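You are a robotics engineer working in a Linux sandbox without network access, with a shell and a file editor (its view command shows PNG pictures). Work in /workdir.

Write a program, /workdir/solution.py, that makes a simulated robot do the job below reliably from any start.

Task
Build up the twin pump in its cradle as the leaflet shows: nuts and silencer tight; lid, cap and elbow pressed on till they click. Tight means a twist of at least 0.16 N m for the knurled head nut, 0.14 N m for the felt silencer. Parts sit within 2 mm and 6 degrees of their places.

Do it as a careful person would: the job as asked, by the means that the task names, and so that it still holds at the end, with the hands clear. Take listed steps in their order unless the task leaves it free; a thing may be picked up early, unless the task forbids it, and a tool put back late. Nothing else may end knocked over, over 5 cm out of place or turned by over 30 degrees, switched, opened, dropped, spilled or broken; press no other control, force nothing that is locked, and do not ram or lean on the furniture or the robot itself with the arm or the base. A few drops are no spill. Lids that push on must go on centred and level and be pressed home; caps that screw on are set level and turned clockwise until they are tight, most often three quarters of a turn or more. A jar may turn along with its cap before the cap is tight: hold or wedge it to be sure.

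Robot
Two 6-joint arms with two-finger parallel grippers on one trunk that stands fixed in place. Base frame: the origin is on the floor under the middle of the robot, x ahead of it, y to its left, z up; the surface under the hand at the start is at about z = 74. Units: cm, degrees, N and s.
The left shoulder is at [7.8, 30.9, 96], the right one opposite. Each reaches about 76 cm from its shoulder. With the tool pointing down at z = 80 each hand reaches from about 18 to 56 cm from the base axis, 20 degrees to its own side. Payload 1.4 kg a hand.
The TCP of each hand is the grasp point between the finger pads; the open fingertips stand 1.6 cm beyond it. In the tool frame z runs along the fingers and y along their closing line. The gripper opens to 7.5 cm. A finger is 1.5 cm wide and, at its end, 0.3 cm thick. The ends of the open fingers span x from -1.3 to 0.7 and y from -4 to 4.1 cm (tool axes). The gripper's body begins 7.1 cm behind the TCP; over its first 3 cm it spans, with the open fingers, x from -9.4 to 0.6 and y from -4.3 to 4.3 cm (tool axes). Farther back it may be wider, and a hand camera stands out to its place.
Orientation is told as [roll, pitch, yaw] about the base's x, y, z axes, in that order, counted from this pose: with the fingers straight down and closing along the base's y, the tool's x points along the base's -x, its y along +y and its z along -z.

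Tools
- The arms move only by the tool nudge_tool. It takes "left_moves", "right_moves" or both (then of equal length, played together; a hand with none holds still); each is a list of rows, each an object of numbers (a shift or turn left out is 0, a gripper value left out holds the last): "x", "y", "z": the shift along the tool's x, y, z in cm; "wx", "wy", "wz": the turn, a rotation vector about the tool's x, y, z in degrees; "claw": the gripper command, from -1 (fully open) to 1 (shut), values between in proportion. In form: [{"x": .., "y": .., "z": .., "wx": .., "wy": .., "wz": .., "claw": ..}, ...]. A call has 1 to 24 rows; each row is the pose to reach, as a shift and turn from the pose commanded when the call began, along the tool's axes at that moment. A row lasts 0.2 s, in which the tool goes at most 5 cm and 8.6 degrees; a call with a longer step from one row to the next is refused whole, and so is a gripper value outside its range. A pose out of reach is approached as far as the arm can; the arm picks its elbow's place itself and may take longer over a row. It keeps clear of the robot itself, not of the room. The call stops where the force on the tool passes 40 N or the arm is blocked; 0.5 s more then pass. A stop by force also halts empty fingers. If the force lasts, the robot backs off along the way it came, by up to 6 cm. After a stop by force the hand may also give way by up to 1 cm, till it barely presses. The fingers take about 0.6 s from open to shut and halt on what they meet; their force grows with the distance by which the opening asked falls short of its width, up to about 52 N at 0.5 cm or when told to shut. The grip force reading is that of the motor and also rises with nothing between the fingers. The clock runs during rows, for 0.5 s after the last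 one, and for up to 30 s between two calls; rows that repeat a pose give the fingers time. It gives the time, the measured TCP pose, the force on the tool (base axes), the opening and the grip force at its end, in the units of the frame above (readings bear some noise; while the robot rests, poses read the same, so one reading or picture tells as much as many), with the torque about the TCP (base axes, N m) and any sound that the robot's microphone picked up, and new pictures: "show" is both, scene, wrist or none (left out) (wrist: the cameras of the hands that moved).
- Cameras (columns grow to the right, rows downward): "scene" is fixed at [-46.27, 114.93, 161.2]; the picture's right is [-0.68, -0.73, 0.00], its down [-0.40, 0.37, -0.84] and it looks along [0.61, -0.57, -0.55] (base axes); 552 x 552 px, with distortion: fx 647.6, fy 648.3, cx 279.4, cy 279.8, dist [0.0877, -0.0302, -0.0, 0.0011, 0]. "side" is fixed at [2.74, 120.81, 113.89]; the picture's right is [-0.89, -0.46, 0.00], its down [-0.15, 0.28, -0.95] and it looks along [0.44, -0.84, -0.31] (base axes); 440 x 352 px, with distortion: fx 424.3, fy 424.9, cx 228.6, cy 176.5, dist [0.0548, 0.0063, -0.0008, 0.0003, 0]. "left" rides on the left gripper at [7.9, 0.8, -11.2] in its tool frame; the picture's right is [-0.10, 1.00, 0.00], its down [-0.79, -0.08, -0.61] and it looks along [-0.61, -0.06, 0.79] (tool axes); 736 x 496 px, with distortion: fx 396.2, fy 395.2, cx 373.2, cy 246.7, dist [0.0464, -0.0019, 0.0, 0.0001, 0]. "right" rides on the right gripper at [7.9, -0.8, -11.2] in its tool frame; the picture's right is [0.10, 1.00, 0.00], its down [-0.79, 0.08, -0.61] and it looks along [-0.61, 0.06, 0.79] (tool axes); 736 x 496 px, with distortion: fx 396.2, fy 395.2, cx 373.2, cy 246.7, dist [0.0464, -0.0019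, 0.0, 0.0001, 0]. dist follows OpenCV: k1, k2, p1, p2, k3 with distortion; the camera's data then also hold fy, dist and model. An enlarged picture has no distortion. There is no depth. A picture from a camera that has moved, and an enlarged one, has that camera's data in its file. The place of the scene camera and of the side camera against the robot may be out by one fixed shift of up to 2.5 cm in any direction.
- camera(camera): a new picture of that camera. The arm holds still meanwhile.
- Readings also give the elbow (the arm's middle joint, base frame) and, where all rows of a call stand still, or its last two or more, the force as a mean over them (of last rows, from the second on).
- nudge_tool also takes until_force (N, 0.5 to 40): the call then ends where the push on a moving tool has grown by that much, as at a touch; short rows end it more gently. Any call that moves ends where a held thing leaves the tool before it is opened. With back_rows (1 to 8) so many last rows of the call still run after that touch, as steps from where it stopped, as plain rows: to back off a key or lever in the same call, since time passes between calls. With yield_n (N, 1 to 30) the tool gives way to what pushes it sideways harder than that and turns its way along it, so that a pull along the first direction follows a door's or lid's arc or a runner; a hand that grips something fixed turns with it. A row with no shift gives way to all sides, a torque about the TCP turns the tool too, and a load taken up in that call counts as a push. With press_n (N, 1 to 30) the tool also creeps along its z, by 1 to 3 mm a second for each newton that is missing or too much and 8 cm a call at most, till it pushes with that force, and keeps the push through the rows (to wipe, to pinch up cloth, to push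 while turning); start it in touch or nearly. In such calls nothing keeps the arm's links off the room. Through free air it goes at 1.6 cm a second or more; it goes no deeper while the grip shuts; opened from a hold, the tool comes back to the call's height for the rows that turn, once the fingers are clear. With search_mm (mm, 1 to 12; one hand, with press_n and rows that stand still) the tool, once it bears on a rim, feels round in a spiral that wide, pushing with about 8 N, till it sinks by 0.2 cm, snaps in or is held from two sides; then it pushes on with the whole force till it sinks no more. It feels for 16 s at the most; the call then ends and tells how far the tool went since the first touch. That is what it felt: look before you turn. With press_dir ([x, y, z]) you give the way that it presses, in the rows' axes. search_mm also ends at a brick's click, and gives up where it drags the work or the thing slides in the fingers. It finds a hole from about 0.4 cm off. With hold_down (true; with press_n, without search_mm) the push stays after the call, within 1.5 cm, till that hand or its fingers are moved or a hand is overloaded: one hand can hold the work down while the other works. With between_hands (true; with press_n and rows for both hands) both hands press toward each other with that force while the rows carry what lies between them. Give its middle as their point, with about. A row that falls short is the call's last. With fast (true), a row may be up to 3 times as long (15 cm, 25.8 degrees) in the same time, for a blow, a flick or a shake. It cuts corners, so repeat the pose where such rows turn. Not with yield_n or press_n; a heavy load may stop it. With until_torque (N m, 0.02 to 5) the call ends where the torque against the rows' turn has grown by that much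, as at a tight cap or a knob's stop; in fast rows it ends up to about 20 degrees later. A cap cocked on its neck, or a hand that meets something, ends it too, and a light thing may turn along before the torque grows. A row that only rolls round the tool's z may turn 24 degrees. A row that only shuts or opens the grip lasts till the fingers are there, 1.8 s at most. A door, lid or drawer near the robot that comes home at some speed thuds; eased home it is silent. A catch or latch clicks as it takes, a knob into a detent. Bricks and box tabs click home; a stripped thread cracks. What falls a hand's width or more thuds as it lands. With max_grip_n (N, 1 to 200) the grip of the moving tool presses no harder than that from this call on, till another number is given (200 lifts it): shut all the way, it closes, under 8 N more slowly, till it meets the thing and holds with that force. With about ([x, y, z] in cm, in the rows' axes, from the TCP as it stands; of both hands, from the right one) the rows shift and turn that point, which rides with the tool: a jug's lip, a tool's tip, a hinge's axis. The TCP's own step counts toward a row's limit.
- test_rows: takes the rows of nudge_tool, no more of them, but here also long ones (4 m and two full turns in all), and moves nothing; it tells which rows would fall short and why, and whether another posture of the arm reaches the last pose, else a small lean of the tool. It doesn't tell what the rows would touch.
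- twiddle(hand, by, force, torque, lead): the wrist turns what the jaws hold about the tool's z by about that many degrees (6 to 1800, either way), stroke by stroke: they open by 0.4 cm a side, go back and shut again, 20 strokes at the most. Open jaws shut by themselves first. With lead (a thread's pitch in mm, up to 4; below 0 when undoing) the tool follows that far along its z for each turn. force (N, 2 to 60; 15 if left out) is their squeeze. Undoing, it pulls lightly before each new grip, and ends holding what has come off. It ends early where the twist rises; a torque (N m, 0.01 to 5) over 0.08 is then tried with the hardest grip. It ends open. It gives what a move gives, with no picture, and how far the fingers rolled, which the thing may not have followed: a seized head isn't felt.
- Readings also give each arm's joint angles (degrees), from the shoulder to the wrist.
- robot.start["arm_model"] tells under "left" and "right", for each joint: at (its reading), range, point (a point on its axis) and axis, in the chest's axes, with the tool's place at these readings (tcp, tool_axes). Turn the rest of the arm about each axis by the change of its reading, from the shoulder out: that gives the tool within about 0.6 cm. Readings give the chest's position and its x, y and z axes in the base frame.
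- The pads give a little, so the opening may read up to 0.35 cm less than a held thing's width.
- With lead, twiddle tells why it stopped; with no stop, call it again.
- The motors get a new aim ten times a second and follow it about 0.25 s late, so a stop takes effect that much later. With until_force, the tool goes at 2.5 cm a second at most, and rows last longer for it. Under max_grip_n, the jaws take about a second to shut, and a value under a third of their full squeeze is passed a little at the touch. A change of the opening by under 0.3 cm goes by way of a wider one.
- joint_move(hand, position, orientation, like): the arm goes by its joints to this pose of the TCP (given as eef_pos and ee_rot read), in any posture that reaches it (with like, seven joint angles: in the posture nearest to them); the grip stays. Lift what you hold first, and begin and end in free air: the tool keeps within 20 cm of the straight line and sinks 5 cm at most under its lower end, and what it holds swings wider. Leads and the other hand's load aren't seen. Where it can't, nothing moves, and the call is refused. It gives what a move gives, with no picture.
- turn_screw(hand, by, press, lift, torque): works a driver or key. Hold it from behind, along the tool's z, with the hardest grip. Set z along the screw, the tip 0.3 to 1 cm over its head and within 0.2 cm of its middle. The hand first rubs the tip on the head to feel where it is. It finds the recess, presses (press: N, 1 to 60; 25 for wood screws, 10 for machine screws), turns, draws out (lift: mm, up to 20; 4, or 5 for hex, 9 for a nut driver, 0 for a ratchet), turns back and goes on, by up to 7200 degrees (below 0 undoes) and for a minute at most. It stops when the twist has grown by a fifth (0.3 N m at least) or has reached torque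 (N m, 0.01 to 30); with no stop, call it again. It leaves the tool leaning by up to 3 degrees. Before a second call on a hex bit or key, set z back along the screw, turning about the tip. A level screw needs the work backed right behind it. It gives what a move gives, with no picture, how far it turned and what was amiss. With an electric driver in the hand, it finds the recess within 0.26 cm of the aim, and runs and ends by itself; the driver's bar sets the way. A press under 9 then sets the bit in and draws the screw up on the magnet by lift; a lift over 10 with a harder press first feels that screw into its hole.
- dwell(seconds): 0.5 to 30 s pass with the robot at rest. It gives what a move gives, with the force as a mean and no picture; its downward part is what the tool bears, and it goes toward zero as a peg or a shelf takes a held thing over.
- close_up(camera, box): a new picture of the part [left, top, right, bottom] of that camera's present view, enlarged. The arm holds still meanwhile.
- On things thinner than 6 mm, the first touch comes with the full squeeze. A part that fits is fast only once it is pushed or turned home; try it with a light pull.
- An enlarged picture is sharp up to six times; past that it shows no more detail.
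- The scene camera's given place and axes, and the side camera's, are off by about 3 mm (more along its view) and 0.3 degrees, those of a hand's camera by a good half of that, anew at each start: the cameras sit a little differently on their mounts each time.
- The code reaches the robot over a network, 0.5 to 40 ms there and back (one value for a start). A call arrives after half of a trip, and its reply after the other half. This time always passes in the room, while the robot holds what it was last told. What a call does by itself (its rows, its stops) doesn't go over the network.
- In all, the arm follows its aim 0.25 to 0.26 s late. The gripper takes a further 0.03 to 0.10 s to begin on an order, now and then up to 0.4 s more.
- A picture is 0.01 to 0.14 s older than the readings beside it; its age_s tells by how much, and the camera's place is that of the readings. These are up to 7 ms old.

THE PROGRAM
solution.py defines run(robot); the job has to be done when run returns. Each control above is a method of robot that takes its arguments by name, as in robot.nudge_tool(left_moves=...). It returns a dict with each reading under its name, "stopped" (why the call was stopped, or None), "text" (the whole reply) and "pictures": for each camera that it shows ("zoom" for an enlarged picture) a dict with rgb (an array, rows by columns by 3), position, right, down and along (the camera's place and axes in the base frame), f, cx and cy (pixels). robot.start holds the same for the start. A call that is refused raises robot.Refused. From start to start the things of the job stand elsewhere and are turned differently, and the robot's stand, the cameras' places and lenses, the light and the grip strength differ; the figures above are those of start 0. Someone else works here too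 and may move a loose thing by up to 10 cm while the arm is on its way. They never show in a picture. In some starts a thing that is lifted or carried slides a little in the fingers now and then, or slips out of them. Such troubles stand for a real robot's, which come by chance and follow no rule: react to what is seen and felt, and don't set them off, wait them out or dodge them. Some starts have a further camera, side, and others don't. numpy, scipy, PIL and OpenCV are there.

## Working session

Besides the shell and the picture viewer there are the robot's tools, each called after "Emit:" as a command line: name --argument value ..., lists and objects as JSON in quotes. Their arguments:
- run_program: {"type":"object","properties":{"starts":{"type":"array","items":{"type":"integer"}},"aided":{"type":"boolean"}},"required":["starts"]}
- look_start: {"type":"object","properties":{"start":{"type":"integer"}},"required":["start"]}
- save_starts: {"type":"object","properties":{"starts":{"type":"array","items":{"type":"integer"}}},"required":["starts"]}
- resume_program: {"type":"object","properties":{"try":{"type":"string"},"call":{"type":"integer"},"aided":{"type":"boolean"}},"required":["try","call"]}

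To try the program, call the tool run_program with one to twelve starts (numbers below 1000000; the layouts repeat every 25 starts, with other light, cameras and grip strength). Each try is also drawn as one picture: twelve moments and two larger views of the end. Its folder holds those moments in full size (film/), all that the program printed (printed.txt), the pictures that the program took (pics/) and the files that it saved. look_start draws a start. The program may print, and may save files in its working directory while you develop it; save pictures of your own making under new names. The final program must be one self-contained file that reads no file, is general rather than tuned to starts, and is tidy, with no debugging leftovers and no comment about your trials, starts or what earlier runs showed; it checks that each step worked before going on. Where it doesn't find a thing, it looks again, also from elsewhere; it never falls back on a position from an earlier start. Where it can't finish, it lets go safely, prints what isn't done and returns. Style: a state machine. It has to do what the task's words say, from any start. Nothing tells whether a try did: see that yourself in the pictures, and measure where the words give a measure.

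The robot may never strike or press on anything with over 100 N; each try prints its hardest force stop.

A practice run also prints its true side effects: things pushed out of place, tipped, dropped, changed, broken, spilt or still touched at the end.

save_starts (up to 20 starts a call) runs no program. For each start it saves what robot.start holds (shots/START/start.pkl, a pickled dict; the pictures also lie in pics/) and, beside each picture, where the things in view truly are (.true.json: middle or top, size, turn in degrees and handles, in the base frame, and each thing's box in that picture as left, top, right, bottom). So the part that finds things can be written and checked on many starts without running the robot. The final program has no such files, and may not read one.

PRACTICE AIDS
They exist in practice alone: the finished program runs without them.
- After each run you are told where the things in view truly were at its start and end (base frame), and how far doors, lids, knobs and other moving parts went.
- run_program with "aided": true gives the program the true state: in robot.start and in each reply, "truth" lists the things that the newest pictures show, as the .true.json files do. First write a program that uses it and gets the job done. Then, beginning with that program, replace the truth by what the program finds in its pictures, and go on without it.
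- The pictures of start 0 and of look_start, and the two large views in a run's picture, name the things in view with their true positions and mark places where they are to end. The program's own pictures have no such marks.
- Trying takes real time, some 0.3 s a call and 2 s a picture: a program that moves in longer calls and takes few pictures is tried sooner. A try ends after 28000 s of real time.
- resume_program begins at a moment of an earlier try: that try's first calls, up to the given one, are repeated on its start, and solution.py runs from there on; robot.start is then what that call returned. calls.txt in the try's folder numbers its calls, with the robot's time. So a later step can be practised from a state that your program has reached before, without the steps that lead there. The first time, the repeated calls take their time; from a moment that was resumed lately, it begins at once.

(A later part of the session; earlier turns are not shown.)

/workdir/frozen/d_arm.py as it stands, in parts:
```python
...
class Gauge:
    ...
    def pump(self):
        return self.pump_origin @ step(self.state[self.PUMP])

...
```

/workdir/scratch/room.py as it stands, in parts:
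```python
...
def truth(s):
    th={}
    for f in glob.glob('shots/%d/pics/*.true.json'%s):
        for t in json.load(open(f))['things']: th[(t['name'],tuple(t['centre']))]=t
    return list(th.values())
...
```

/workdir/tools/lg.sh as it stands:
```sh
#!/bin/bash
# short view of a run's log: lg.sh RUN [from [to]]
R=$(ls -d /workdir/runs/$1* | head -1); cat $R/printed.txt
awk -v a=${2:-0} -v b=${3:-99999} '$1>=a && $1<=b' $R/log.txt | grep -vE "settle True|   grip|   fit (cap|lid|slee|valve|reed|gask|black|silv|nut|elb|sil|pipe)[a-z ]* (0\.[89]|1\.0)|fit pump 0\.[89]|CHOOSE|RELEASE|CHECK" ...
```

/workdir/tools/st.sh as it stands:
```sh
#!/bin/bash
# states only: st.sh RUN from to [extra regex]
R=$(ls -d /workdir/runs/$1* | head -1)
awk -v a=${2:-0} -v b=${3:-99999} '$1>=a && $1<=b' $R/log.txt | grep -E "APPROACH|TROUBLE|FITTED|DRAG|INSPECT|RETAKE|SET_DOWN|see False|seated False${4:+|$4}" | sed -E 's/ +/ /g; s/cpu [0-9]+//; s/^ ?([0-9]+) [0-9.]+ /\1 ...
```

```bash
cd /workdir && cat tools/mont.py; ls runs/029_start135/ov | awk -F_ '$1>=525 && $1<=546'; ls runs/029_start145/ov | awk -F_ '$1>=1425 && $1<=1447';  ls runs/029_start146/ov | awk -F_ '$1>=1974 && $1<=1979 || $1>=2120 && $1<=2124'; tools/lg.sh 029_start145 1410 1447 | tail -22 | cut -c1-150
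```

```text
#!/usr/bin/env python3
"""mont.py out cols [scale] files..."""
import sys
from PIL import Image, ImageDraw
out=sys.argv[1]; cols=int(sys.argv[2]); a=sys.argv[3:]
sc=1.0
try: sc=float(a[0]); a=a[1:]
except: pass
ims=[Image.open(f).convert('RGB') for f in a]
ims=[i.resize((int(i.width*sc),int(i.height*sc)),Image.LANCZOS) for i in ims]
w=max(i.width for i in ims);h=max(i.height for i in ims)
W=Image.new('RGB',(w*cols,h*((len(ims)+cols-1)//cols)))
for k,i in enumerate(ims):
    W.paste(i,((k%cols)*w,(k//cols)*h)); ImageDraw.Draw(W).text(((k%cols)*w+3,(k//cols)*h+3),a[k].split('/')[-1],fill=(255,255,0))
W.save(out)
0533_pump.jpg
0534_reed_valve.jpg
0536_reed_valve.jpg
0544_pump.jpg
0545_reed_valve.jpg
1428_elbow.jpg
1430_elbow.jpg
1430_pump.jpg
1445_pump.jpg
1446_elbow.jpg
1977_pump.jpg
1978_elbow.jpg
2120_pump.jpg
2121_elbow.jpg
2123_elbow.jpg
1410 FITTED nut [-3.39 -5.99 17.4 0.82 -0.34 60. ]
1410 APPROACH elbow right elbow at [53. 6.4] tilt 30 cost 2.6 -> [39.5 3.1] 
1412 regain False [-0.23 -0.87 0.56 0.35 -0.32 0.05]
1415 fit pump 0.78 501 [-0.18 0.09 -0.11 0.1 -0.13 0.09]
1415 scan 4 sure 3 [('pipe', [28.0, 16.0])]
1416 TAKE elbow 
1424 settle False [0.06 0.13 0.05 1.22 0.09 -0.01]
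1428 fit elbow 0.79 109 [0.05 0.13 0.04 0.77 0.61 -0.46]
1428 hold [0.05 -0.04 0.1 -0.28 0.29 -0.47]
1428 STAGE elbow 
1430 scan 2 sure 2 []
1430 fit elbow 0.79 103 [0.06 0.13 0.04 1.5 0.38 0.84]
1430 hold [0.06 -0.05 0.09 0.45 0.07 0.83]
1433 sink 0.38 0.67 [-3.18 -18.08 -0.32 -0.51 0.33 140.45] [-3.4 -2.5 1.4] 0
1434 sink 0.15 -0.01 [-3.17 -18.08 -0.31 -0.51 0.33 140.45] [-2.9 -1.3 1.8] 0
1435 sink 0.15 -0.00 [-3.17 -18.08 -0.31 -0.51 0.33 140.45] [-2.4 -2.9 1. ] 0
1436 bear [-0. -0. -2.] [-3.38 -17.95 -0.29 -0.64 0.35 140.65] [0.9 -0.7 0.4] 0
1437 bear [0. 0. 0.] [-3.43 -17.9 -0.27 -0.65 0.38 140.81] [0.8 -0.2 0.5] 0
1440 APPROACH elbow left elbow at [39. 3.2] tilt 0 cost 1.4 -> seat 
1445 scan 3 sure 3 []
1446 fit elbow 0.35 189 [-0.91 -1.38 -0.01 0.02 -0.28 3.23]
1446 see False [38.98 3.17 74. ] 140.54 tips [38.9 3.41 83.78]
```

```bash
cd /workdir && R=runs/029_start; ./py tools/mont.py tmp.png 3 0.62 ${R}135/ov/0534_reed_valve.jpg ${R}135/ov/0536_reed_valve.jpg ${R}135/ov/0545_reed_valve.jpg ${R}145/ov/1445_pump.jpg ${R}145/ov/1446_elbow.jpg ${R}146/ov/1977_pump.jpg ${R}146/ov/1978_elbow.jpg ${R}146/ov/2121_elbow.jpg ${R}146/ov/2123_elbow.jpg; grep -E "^ *(534|536|545) " ${R}135/log.txt; grep -E "^ *(1978|2074|2121|2123|2133|2180) " ${R}146/log.txt | grep fit
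```

```text
 534  652.0    fit reed valve 0.99 138 [-0.05  0.07  0.01  0.03  0.07  0.16]
 534  652.0 TAKE reed valve  cpu 122
 536  655.0    fit reed valve 0.13 133 [ 0.06  0.62 -0.    0.11  0.01  0.06]
 536  655.0    see False [23.53 -0.2  74.  ] -60.09 tips [23.52 -0.07 75.42]
 536  655.0 TROUBLE take
 536  655.0 RECOVER reed valve  cpu 122
 545  664.0    fit reed valve 0.03 138 [ 0.05  0.15  0.    0.01  0.01 -1.64]
 545  664.0    see False [23.53 -0.2  74.  ] -60.09 tips [23.53 -0.12 82.75]
 545  664.0 CHOOSE reed valve  cpu 124
 545  664.0 TROUBLE choose
 545  664.0 RECOVER reed valve  cpu 151
1978 3192.4    fit elbow 0.46 205 [0.17 1.72 0.01 0.17 0.1  3.43]
2074 3420.4    fit elbow 0.44 203 [ 0.52  1.03  0.    0.12 -0.04  2.72]
2121 3543.9    fit elbow 0.67 54 [-0.34 -1.04 -0.03 -0.08 -0.16  8.59]
2123 3546.9    fit elbow 0.26 196 [ 0.23 -0.28 -0.07 -0.01  0.01 -0.74]
2133 3574.5    fit elbow 0.30 168 [ 0.3   1.71 -0.01 -0.03 -0.06  0.42]
2180 3687.7    fit elbow 0.51 208 [-0.24  0.32  0.    0.26  0.11  2.76]
```

View /workdir/tmp.png

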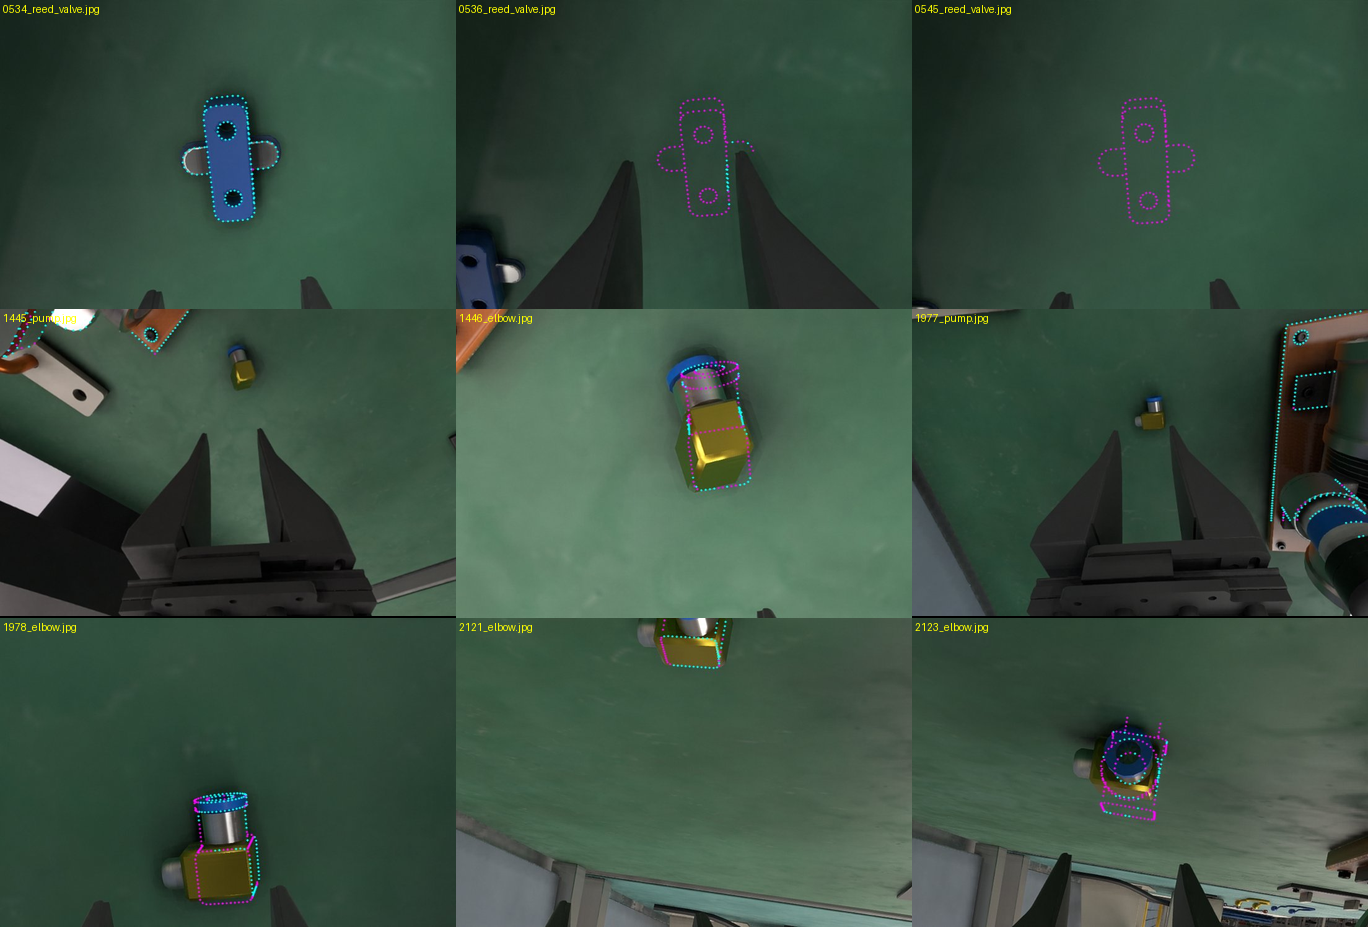

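```bash
cd /workdir && W=130 tools/st.sh 029_start146 1500 1980 | tail -8; ./py - <<'E'
import json,glob,os
for s in (145,146):
    fs=sorted(glob.glob('runs/029_start%d/ck/*.truth.json'%s),key=lambda f:int(os.path.basename(f).split('.')[0]))
    for f in fs:
        for t in json.load(open(f)):
            if 'elbow' in t['name']: print(s,os.path.basename(f),t.get('centre'),t.get('yaw'),t.get('tilt'),t.get('size'))
E
sed -n '/def elbow_shape/,/^def /p;/def silencer_shape/,/^def /p;/def capacitor_shape/,/^def /p' src/c_parts.py; cat runs/029_start146/calls.txt | head -3; ls runs/029_start146 runs/029_start146/film
```

```text
1687 TROUBLE choose
1759 TROUBLE choose
1773 AP left elbow at [59.6 14.9] tilt -10 cost 2.2 -> [35.5 3. ] 
1778 see False [59.65 14.86 74. ] -3.95 tips [59.28 15.35 84.02]
1910 AP right elbow at [59.9 14.8] tilt 55 cost 5.0 -> [43.5 3. ] 
1914 see False [59.9 14.81 74. ] -17.46 tips [58.58 11.67 84.59]
1973 AP left elbow at [59.2 14.2] tilt -15 cost 2.3 -> [33.5 3. ] 
1978 see False [59.16 14.24 74. ] -5.22 tips [59.06 14.95 83.97]
def capacitor_shape():
    shape = Shape(0.2).column(1.5, 0, 6.35).ring(1.5, 0.05).ring(1.41, 6.35).ring(1.2, 6.39)
    return shape.ring(1.51, 2.92).ring(1.51, 4.3)


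def lid_shape():
def elbow_shape():
    """The push-in elbow; its collar points toward -y."""
    def hoop(radius, y, corners=48):
        return np.insert(circle(radius, (0, 2.02), corners), 1, y, axis=1)
    shape = Shape(0.12).block(outline(1.556, 1.556, 0.21), 0.73, 2.73).column(0.49, 0, 0.73)
    for x, y in outline(1.45, 1.45):
        shape.line([(x, y, 0.85), (x, y, 2.6)])
    shape.post(0.67, (0, -0.78, 2.02), (0, -1.86, 2.02)).post(0.74, (0, -1.86, 2.02), (0, -2.12, 2.02))
    shape.line(hoop(0.74, -1.86), True).line(hoop(0.74, -2.12), True).line(hoop(0.39, -2.12), True)
    return shape.solid(np.r_[hoop(0.74, -1.86, 16), hoop(0.74, -2.12, 16)]).solid(
        np.r_[hoop(0.67, -0.6, 16), hoop(0.67, -1.86, 16)])


def silencer_shape():
def silencer_shape():
    shape = Shape(0.15).column(1.6, 2.48, 5.2).column(0.81, 0.7, 2.38).column(0.49, 0, 0.7)
    shape.ring(1.5, 2.38).ring(1.625, 4.99).ring(1.1, 5.6).ring(0.285, 5.6).ring(0.49, 0)
    return shape.solid(np.r_[at_height(circle(1.6, corners=20), 5.2), at_height(circle(1.3, corners=20), 5.6)])


def pipe_shape():
1 1.0 s nudge_tool
2 3.3 s nudge_tool
3 4.0 s joint_move
runs/029_start146:
calls.txt
ck
creep.txt
film
film.png
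log.txt
ov
pics
printed.txt
solution.py
texts.txt

runs/029_start146/film:
00_0s.png
01_92s.png
02_220s.png
03_340s.png
04_647s.png
05_990s.png
06_1353s.png
07_1846s.png
08_2525s.png
09_2954s.png
10_3451s.png
11_4006s.png
```

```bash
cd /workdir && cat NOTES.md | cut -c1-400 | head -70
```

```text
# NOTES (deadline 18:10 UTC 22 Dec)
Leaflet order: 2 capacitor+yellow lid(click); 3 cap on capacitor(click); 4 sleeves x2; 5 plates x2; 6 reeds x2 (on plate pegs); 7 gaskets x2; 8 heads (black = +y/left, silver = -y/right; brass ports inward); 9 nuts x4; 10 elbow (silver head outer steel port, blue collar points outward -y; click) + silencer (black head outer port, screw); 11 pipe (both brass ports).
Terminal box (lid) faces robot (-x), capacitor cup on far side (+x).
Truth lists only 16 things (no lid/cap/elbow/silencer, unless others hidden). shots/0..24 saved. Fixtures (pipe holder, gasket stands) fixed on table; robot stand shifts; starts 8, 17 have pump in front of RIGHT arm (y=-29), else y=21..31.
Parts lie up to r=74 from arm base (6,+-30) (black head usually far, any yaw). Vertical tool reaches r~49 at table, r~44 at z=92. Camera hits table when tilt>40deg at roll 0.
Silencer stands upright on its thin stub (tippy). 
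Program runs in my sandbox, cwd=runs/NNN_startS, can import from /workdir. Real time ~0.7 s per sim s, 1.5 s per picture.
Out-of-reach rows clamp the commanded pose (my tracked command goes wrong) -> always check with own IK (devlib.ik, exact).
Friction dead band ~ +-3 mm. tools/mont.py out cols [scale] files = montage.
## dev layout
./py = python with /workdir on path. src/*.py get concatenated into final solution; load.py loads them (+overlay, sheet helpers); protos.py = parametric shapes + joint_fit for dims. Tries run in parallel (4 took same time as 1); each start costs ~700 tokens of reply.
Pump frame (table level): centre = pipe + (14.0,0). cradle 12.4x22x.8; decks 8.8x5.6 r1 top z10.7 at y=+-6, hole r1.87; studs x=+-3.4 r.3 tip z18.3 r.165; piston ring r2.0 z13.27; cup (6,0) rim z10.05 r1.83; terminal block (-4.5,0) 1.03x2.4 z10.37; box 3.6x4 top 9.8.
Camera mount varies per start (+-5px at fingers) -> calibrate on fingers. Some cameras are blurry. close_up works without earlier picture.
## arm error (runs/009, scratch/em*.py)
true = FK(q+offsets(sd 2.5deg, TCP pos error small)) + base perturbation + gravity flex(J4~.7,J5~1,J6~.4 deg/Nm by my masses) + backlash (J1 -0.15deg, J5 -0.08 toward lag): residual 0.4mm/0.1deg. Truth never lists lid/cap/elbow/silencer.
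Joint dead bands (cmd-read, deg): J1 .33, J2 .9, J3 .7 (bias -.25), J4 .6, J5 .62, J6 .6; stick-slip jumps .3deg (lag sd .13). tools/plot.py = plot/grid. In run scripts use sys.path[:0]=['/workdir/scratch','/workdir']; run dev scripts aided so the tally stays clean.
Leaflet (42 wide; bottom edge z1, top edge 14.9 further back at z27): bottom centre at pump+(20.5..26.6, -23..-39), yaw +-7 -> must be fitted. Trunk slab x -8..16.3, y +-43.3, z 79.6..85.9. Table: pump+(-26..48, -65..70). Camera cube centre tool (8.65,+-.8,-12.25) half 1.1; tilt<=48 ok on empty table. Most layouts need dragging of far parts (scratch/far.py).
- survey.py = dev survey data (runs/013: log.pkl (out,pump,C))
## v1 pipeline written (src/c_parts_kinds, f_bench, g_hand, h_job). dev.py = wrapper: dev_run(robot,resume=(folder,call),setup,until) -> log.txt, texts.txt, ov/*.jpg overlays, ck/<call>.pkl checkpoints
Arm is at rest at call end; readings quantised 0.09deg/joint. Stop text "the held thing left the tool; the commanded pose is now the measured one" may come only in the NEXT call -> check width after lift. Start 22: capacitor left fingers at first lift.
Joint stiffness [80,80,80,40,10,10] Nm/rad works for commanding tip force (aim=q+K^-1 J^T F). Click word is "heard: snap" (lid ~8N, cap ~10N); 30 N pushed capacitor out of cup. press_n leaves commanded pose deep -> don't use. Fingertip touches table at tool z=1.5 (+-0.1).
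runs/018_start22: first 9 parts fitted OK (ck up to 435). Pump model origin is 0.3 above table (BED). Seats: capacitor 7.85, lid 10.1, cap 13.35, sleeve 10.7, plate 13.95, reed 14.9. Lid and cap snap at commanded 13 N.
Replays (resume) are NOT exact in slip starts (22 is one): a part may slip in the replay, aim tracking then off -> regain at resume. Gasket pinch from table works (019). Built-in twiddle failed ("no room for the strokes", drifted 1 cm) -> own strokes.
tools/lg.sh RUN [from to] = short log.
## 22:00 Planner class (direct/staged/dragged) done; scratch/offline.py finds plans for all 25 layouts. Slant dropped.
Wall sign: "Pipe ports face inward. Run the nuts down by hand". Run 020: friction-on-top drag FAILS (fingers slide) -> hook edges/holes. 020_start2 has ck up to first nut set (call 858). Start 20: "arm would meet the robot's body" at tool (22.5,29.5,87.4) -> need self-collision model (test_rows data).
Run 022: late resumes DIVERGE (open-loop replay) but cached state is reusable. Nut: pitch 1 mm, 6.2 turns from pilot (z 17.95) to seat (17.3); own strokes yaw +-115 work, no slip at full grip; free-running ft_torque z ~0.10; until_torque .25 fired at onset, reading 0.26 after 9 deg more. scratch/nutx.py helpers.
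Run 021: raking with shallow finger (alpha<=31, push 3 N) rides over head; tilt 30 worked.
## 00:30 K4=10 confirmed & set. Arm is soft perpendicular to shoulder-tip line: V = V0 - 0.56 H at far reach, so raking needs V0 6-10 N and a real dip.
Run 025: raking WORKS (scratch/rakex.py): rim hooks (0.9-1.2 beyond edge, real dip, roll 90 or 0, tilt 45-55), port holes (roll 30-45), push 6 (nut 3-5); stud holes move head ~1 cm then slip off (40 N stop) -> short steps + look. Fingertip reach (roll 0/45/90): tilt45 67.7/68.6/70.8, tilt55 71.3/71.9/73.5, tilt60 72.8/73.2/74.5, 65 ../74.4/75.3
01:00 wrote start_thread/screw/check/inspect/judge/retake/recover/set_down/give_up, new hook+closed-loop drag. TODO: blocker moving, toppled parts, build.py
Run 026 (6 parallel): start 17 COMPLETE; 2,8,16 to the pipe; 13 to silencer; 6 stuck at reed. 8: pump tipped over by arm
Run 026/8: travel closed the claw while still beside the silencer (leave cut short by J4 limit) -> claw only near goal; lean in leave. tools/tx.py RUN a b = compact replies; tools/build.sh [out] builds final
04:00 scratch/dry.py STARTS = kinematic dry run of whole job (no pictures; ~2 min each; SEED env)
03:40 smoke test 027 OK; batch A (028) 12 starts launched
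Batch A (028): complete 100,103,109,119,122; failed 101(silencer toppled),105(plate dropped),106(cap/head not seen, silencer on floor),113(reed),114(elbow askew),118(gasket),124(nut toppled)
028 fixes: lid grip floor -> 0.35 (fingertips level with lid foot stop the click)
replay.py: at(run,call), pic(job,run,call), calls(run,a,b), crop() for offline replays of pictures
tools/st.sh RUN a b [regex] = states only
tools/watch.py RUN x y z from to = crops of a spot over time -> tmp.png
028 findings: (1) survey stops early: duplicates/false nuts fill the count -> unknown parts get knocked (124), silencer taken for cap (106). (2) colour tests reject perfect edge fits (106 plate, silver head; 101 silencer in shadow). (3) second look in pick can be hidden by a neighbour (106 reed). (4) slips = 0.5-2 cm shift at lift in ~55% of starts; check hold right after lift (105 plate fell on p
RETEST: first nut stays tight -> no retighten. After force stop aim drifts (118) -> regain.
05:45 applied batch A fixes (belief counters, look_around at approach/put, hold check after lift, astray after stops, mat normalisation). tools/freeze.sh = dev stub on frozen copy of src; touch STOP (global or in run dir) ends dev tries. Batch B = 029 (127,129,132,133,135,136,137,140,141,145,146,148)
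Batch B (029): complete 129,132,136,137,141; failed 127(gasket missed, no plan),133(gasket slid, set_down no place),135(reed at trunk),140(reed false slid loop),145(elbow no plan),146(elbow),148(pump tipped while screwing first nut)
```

```bash
cd /workdir
cat tools/watch.py; grep -nE "elbow" runs/029_start146/log.txt | head -8 | cut -c1-200; W=130 tools/st.sh 029_start146 0 1500 | grep -v FITTED | head -60
```

```text
"""watch.py RUN x y z from to [max] [halfcm]: crops of all pictures that show this point"""
from replay import *
R=sys.argv[1]; P=np.array(sys.argv[2:5],float); a,b=int(sys.argv[5]),int(sys.argv[6]); mx=int(sys.argv[7]) if len(sys.argv)>7 else 24; hc=float(sys.argv[8]) if len(sys.argv)>8 else 4
ims=[];L=[]
for c,f in files(R).items():
    if not a<=c<=b: continue
    p=json.load(open(f[:-3]+'json')); d=P-p['position']; z=d@p['along']
    if z<3 or z>60: continue
    u,v=p['f']*(d@p['right'])/z+p['cx'],p['f']*(d@p['down'])/z+p['cy']; w,h=Image.open(f).size
    if not(-.1*w<u<1.1*w and -.1*h<v<1.1*h): continue
    job=at(R,c); view,hand=pic(job,R,c); q=view.project(carry(inverse(hand.camera),P[None]))
    if not view.holds(q)[0] or hand.cover(False).hides(np.zeros(3),carry(inverse(hand.camera),P[None]),0.0)[0]: continue
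    ims.append(cv2.resize(crop(view,hand.camera,P,min(int(hc*p['f']/z),240)),(150,150))); L.append(c)
k=np.unique(np.linspace(0,len(ims)-1,mx).round().astype(int)); sheet([ims[i] for i in k],'tmp.png',8,1,[L[i] for i in k]); print(L)
1512:1519 2092.4 CHOOSE elbow  cpu 239
1513:1519 2092.4 APPROACH elbow left elbow at [55.4 19.3] tilt -30 cost 3.6 -> [37.5 39. ] cpu 245
1518:1524 2106.2    fit elbow 0.72 181 [-0.13  0.02  0.04  0.02  0.11  0.33]
1519:1524 2106.2 TAKE elbow  cpu 247
1520:1526 2109.2    fit elbow 0.03 167 [-0.04 -0.01 -0.    0.01 -0.02  0.31]
1523:1526 2109.2 RECOVER elbow  cpu 248
1528:1531 2119.3 CHOOSE elbow  cpu 248
1529:1531 2119.3 APPROACH elbow left elbow at [55.3 19.2] tilt -30 cost 6.0 -> [37.5 39. ] cpu 253
66 AP left capacitor at [41.1 51.1] tilt 10 cost 0.4 -> seat 
108 AP right lid at [30.8 -31. ] tilt 0 cost 1.6 -> [25.5 -5. ] 
139 AP left lid at [25.5 -5. ] tilt 0 cost 1.1 -> seat 
179 AP left cap at [56.4 49.7] tilt 20 cost 1.9 -> seat 
226 AP left sleeve at [62. 30.9] tilt 20 cost 3.0 -> seat 
277 AP left sleeve at [62.1 18. ] tilt 25 cost 4.2 -> [33.5 3.1] 
305 AP left sleeve at [33.4 3.2] tilt 10 cost 2.9 -> seat 
346 AP left valve plate at [42.7 40.2] tilt 20 cost 1.4 -> seat 
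387 AP left valve plate at [44.6 4.3] tilt 0 cost 3.1 -> seat 
439 AP left reed valve at [33.2 46.7] tilt 0 cost 1.1 -> seat 
485 AP right reed valve at [24.1 -13.3] tilt 0 cost 2.0 -> [25.5 -7. ] 
518 AP left reed valve at [25.5 -7. ] tilt 0 cost 1.7 -> seat 
564 AP left gasket at [40.5 63. ] tilt 10 cost 2.1 -> seat 
598 AP right gasket at [56.4 -21.3] tilt 10 cost 3.1 -> [41.5 1. ] 
627 AP left gasket at [41.4 0.6] tilt 10 cost 1.7 -> seat 
669 AP left black head at [67.7 56.9] tilt 45 cost 2.8 -> drag [-9.2 -9.2] dip 0.6 
673 DRAG black head 
700 AP left black head at [62.7 52.9] tilt 45 cost 2.1 -> [49.5 47. ] 
732 AP left black head at [49.5 47. ] tilt 10 cost 0.4 -> seat 
773 AP right silver head at [37.9 -12.2] tilt 0 cost 1.1 -> [33.5 -3. ] 
805 AP left silver head at [33.7 -2.8] tilt 10 cost 0.6 -> seat 
850 AP left nut at [55.6 3.5] tilt 20 cost 1.8 -> seat 
1005 AP left nut at [22.4 41.8] tilt 0 cost 1.6 -> seat 
1173 AP left nut at [59. 66.3] tilt 40 cost 3.0 -> seat 
1357 AP right nut at [63. -11.1] tilt 30 cost 2.3 -> [39.5 3. ] 
1391 AP left nut at [39.9 3.1] tilt 0 cost 1.0 -> seat 
```

```bash
cd /workdir && tools/lg.sh 029_start146 1519 1570 | tail -32 | cut -c1-170; ls runs/029_start146/ov | awk -F_ '$1>=1519 && $1<=1570' | tr '\n' ' '
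```

```text
1524 TAKE elbow 
1526 fit elbow 0.03 167 [-0.04 -0.01 -0. 0.01 -0.02 0.31]
1526 see False [55.27 19.22 74.02] 1.95 tips [55. 19.5 77.89]
1526 TROUBLE take
1526 RECOVER elbow 
1527 bear [0. 0. 0.] [55.11 19.59 77.99] [8.7 0.6 -1.5] 2
1530 bear [0. 0. 0.] [22.13 -52.77 100.98] [0.7 -0.6 3.3] 0
1531 APPROACH elbow left elbow at [55.3 19.2] tilt -30 cost 6.0 -> [37.5 39. ] 
1534 scan 3 sure 3 []
1535 fit elbow 0.02 180 [-0.09 0.05 -0. -0.01 -0.01 -0.18]
1535 see False [55.27 19.22 74. ] 1.95 tips [55.48 20.53 84.19]
1536 bear [0. 0. 0.] [55.47 20.63 84.25] [-6.4 -1.5 -0.8] 2
1540 scan 2 sure 2 []
1542 scan 3 sure 2 [('elbow', [59.0, 16.0])]
1542 APPROACH elbow left elbow at [59.3 15.7] tilt 0 cost 1.9 -> [47.5 39. ] 
1545 fit pump 0.79 236 [-0.03 -0.04 0.08 -0.17 0.31 0.13]
1545 scan 3 sure 2 [('elbow', [59.0, 16.0])]
1546 fit elbow 0.43 205 [0.28 0.15 -0. 0.24 0.13 5.45]
1546 see False [59.33 15.73 74. ] -8.86 tips [58.97 15.33 84.01]
1549 scan 2 sure 2 []
1551 scan 3 sure 2 [('elbow', [59.0, 16.0])]
1551 APPROACH elbow left elbow at [59.4 16. ] tilt -5 cost 2.0 -> [35.5 3. ] 
1554 scan 3 sure 2 [('elbow', [59.0, 16.0])]
1555 fit elbow 0.47 204 [0.1 -0.17 0.01 0.05 -0.2 -1.53]
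1555 see False [59.42 16.05 74. ] -2.05 tips [58.83 16.47 83.95]
1559 scan 2 sure 2 []
1561 scan 2 sure 2 []
1564 scan 2 sure 2 []
1566 scan 2 sure 2 []
1568 fit pump 0.67 16 [-0.26 -0.04 -0.06 0.02 0.17 -0.2 ]
1568 scan 2 sure 2 []
1570 scan 2 sure 2 []
1519_nut.jpg 1519_pump.jpg 1523_pump.jpg 1524_elbow.jpg 1526_elbow.jpg 1534_pump.jpg 1535_elbow.jpg 1540_pump.jpg 1542_pump.jpg 1545_pump.jpg 1546_elbow.jpg 1549_pump.jpg 1551_pump.jpg 1554_pump.jpg 1555_elbow.jpg 1559_pump.jpg 1561_pump.jpg 1564_pump.jpg 1566_pump.jpg 1568_pump.jpg 1570_pump.jpg 
```

```bash
cd /workdir && R=runs/029_start; ./py tools/mont.py tmp.png 3 0.55 ${R}146/ov/1523_pump.jpg ${R}146/ov/1524_elbow.jpg ${R}146/ov/1526_elbow.jpg ${R}146/ov/1534_pump.jpg ${R}146/ov/1540_pump.jpg ${R}146/ov/1546_elbow.jpg; grep -A12 "^#1525 " ${R}146/texts.txt | grep -E "heard|stop|force"; awk '/^#1430 /,/^#1441 /' ${R}145/texts.txt | grep -E "^#|heard|right_width|right_eef" | paste - - - | cut -c1-200; awk '/^#1431 /,/^#1441 /' ${R}145/texts.txt | grep heard
```

```text
left_wrist_force: [-2.8, 0.6, 1.6]
left_finger_force: 0.1
right_wrist_force: [-0.2, -0.1, -1.2]
```

View /workdir/tmp.png

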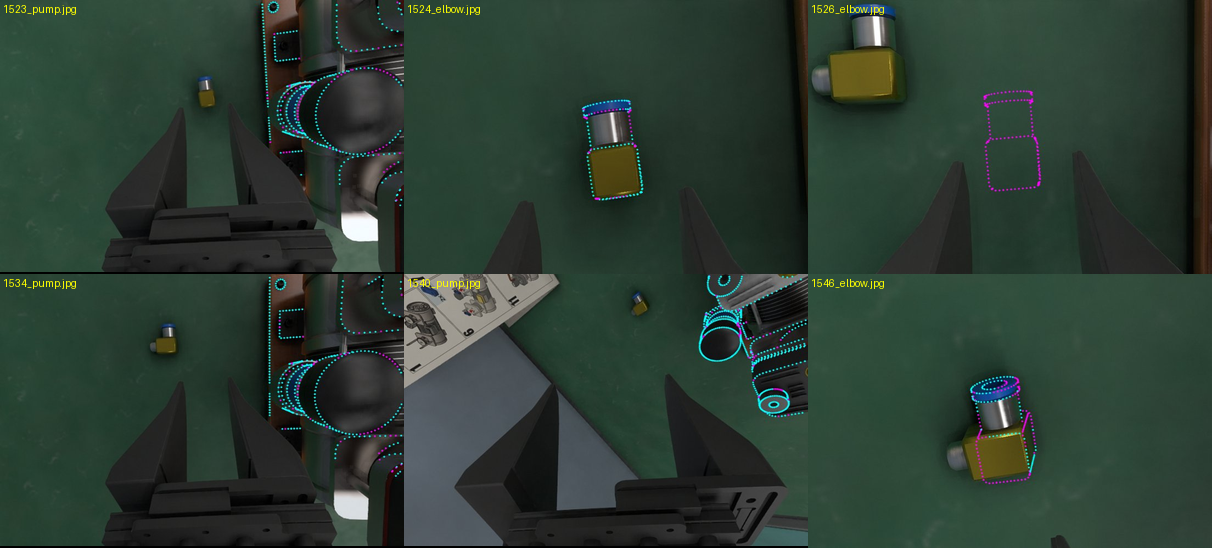

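```bash
cd /workdir && n=$(grep -n "APPROACH reed" runs/029_start140/log.txt | head -3 | cut -c1-150); echo "$n"; grep -E "hold \[|SET_DOWN|APPROACH reed|grip 0.00" runs/029_start140/log.txt | awk '$1>600' | sed -E 's/ +/ /g; s/cpu.*//' | grep -A14 -m1 "APPROACH reed" | cut -c1-130; tail -30 runs/029_start140/log.txt | grep -E "hold|APPROACH|fit reed" | cut -c1-130
```

```text
700: 725  816.5 APPROACH reed valve left reed valve at [49.8  5.7] tilt 10 cost 2.8 -> seat cpu 124
742: 765  857.5 APPROACH reed valve right reed valve at [ 26.9 -23.7] tilt 0 cost 2.0 -> [25.5 -6.7] cpu 132
770: 792  894.8 APPROACH reed valve left reed valve at [25.3 -6.7] tilt 0 cost 1.5 -> seat cpu 136
 725 816.5 APPROACH reed valve left reed valve at [49.8 5.7] tilt 10 cost 2.8 -> seat 
 738 830.7 grip 0.00 -> 3.26 60.00
 740 832.8 hold [ 0.02 -0.11 -0.25 -1.3 -0.25 -0.02]
 742 838.1 hold [ 0.03 -0.13 -0.25 0.53 -0.11 0.25]
 749 843.8 hold [ 0.03 -0.11 -0.26 -0.92 0.04 0.12]
 765 857.5 APPROACH reed valve right reed valve at [ 26.9 -23.7] tilt 0 cost 2.0 -> [25.5 -6.7] 
 777 877.5 grip 0.00 -> 1.09 59.80
 779 879.4 hold [-0. 0.02 -0.02 0.35 -0.02 -0.52]
 781 882.9 hold [ 0. 0.01 -0.02 -0.07 0.23 -0.26]
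 792 894.8 APPROACH reed valve left reed valve at [25.3 -6.7] tilt 0 cost 1.5 -> seat 
 807 916.1 grip 0.00 -> 1.07 60.00
 809 918.3 hold [-0.12 -0.02 -0.38 -0.2 0.39 -0.1 ]
 809 918.3 SET_DOWN reed valve 
 811 920.9 hold [-0.15 -0.03 -0.36 -0.24 1.02 -0.19]
 821 931.7 APPROACH reed valve left reed valve at [25.4 -6.8] tilt 0 cost 1.5 -> seat 
1419 1503.2    fit reed valve 0.99 138 [ 0.03  0.06  0.01  0.05  0.09 -0.01]
1421 1506.1    fit reed valve 0.95 136 [ 0.01 -0.09  0.01  0.02  0.06 -0.04]
1431 1514.8    fit reed valve 0.91 92 [ 0.02 -0.01 -0.04 -0.24 -0.3   0.11]
1431 1514.8    hold [-0.13 -0.01 -0.32 -0.26  0.26  0.05]
1433 1516.4    fit reed valve 0.87 92 [-0.01 -0.02 -0.03  0.04  0.48 -0.07]
1433 1516.4    hold [-0.16 -0.02 -0.31  0.02  1.04 -0.13]
```

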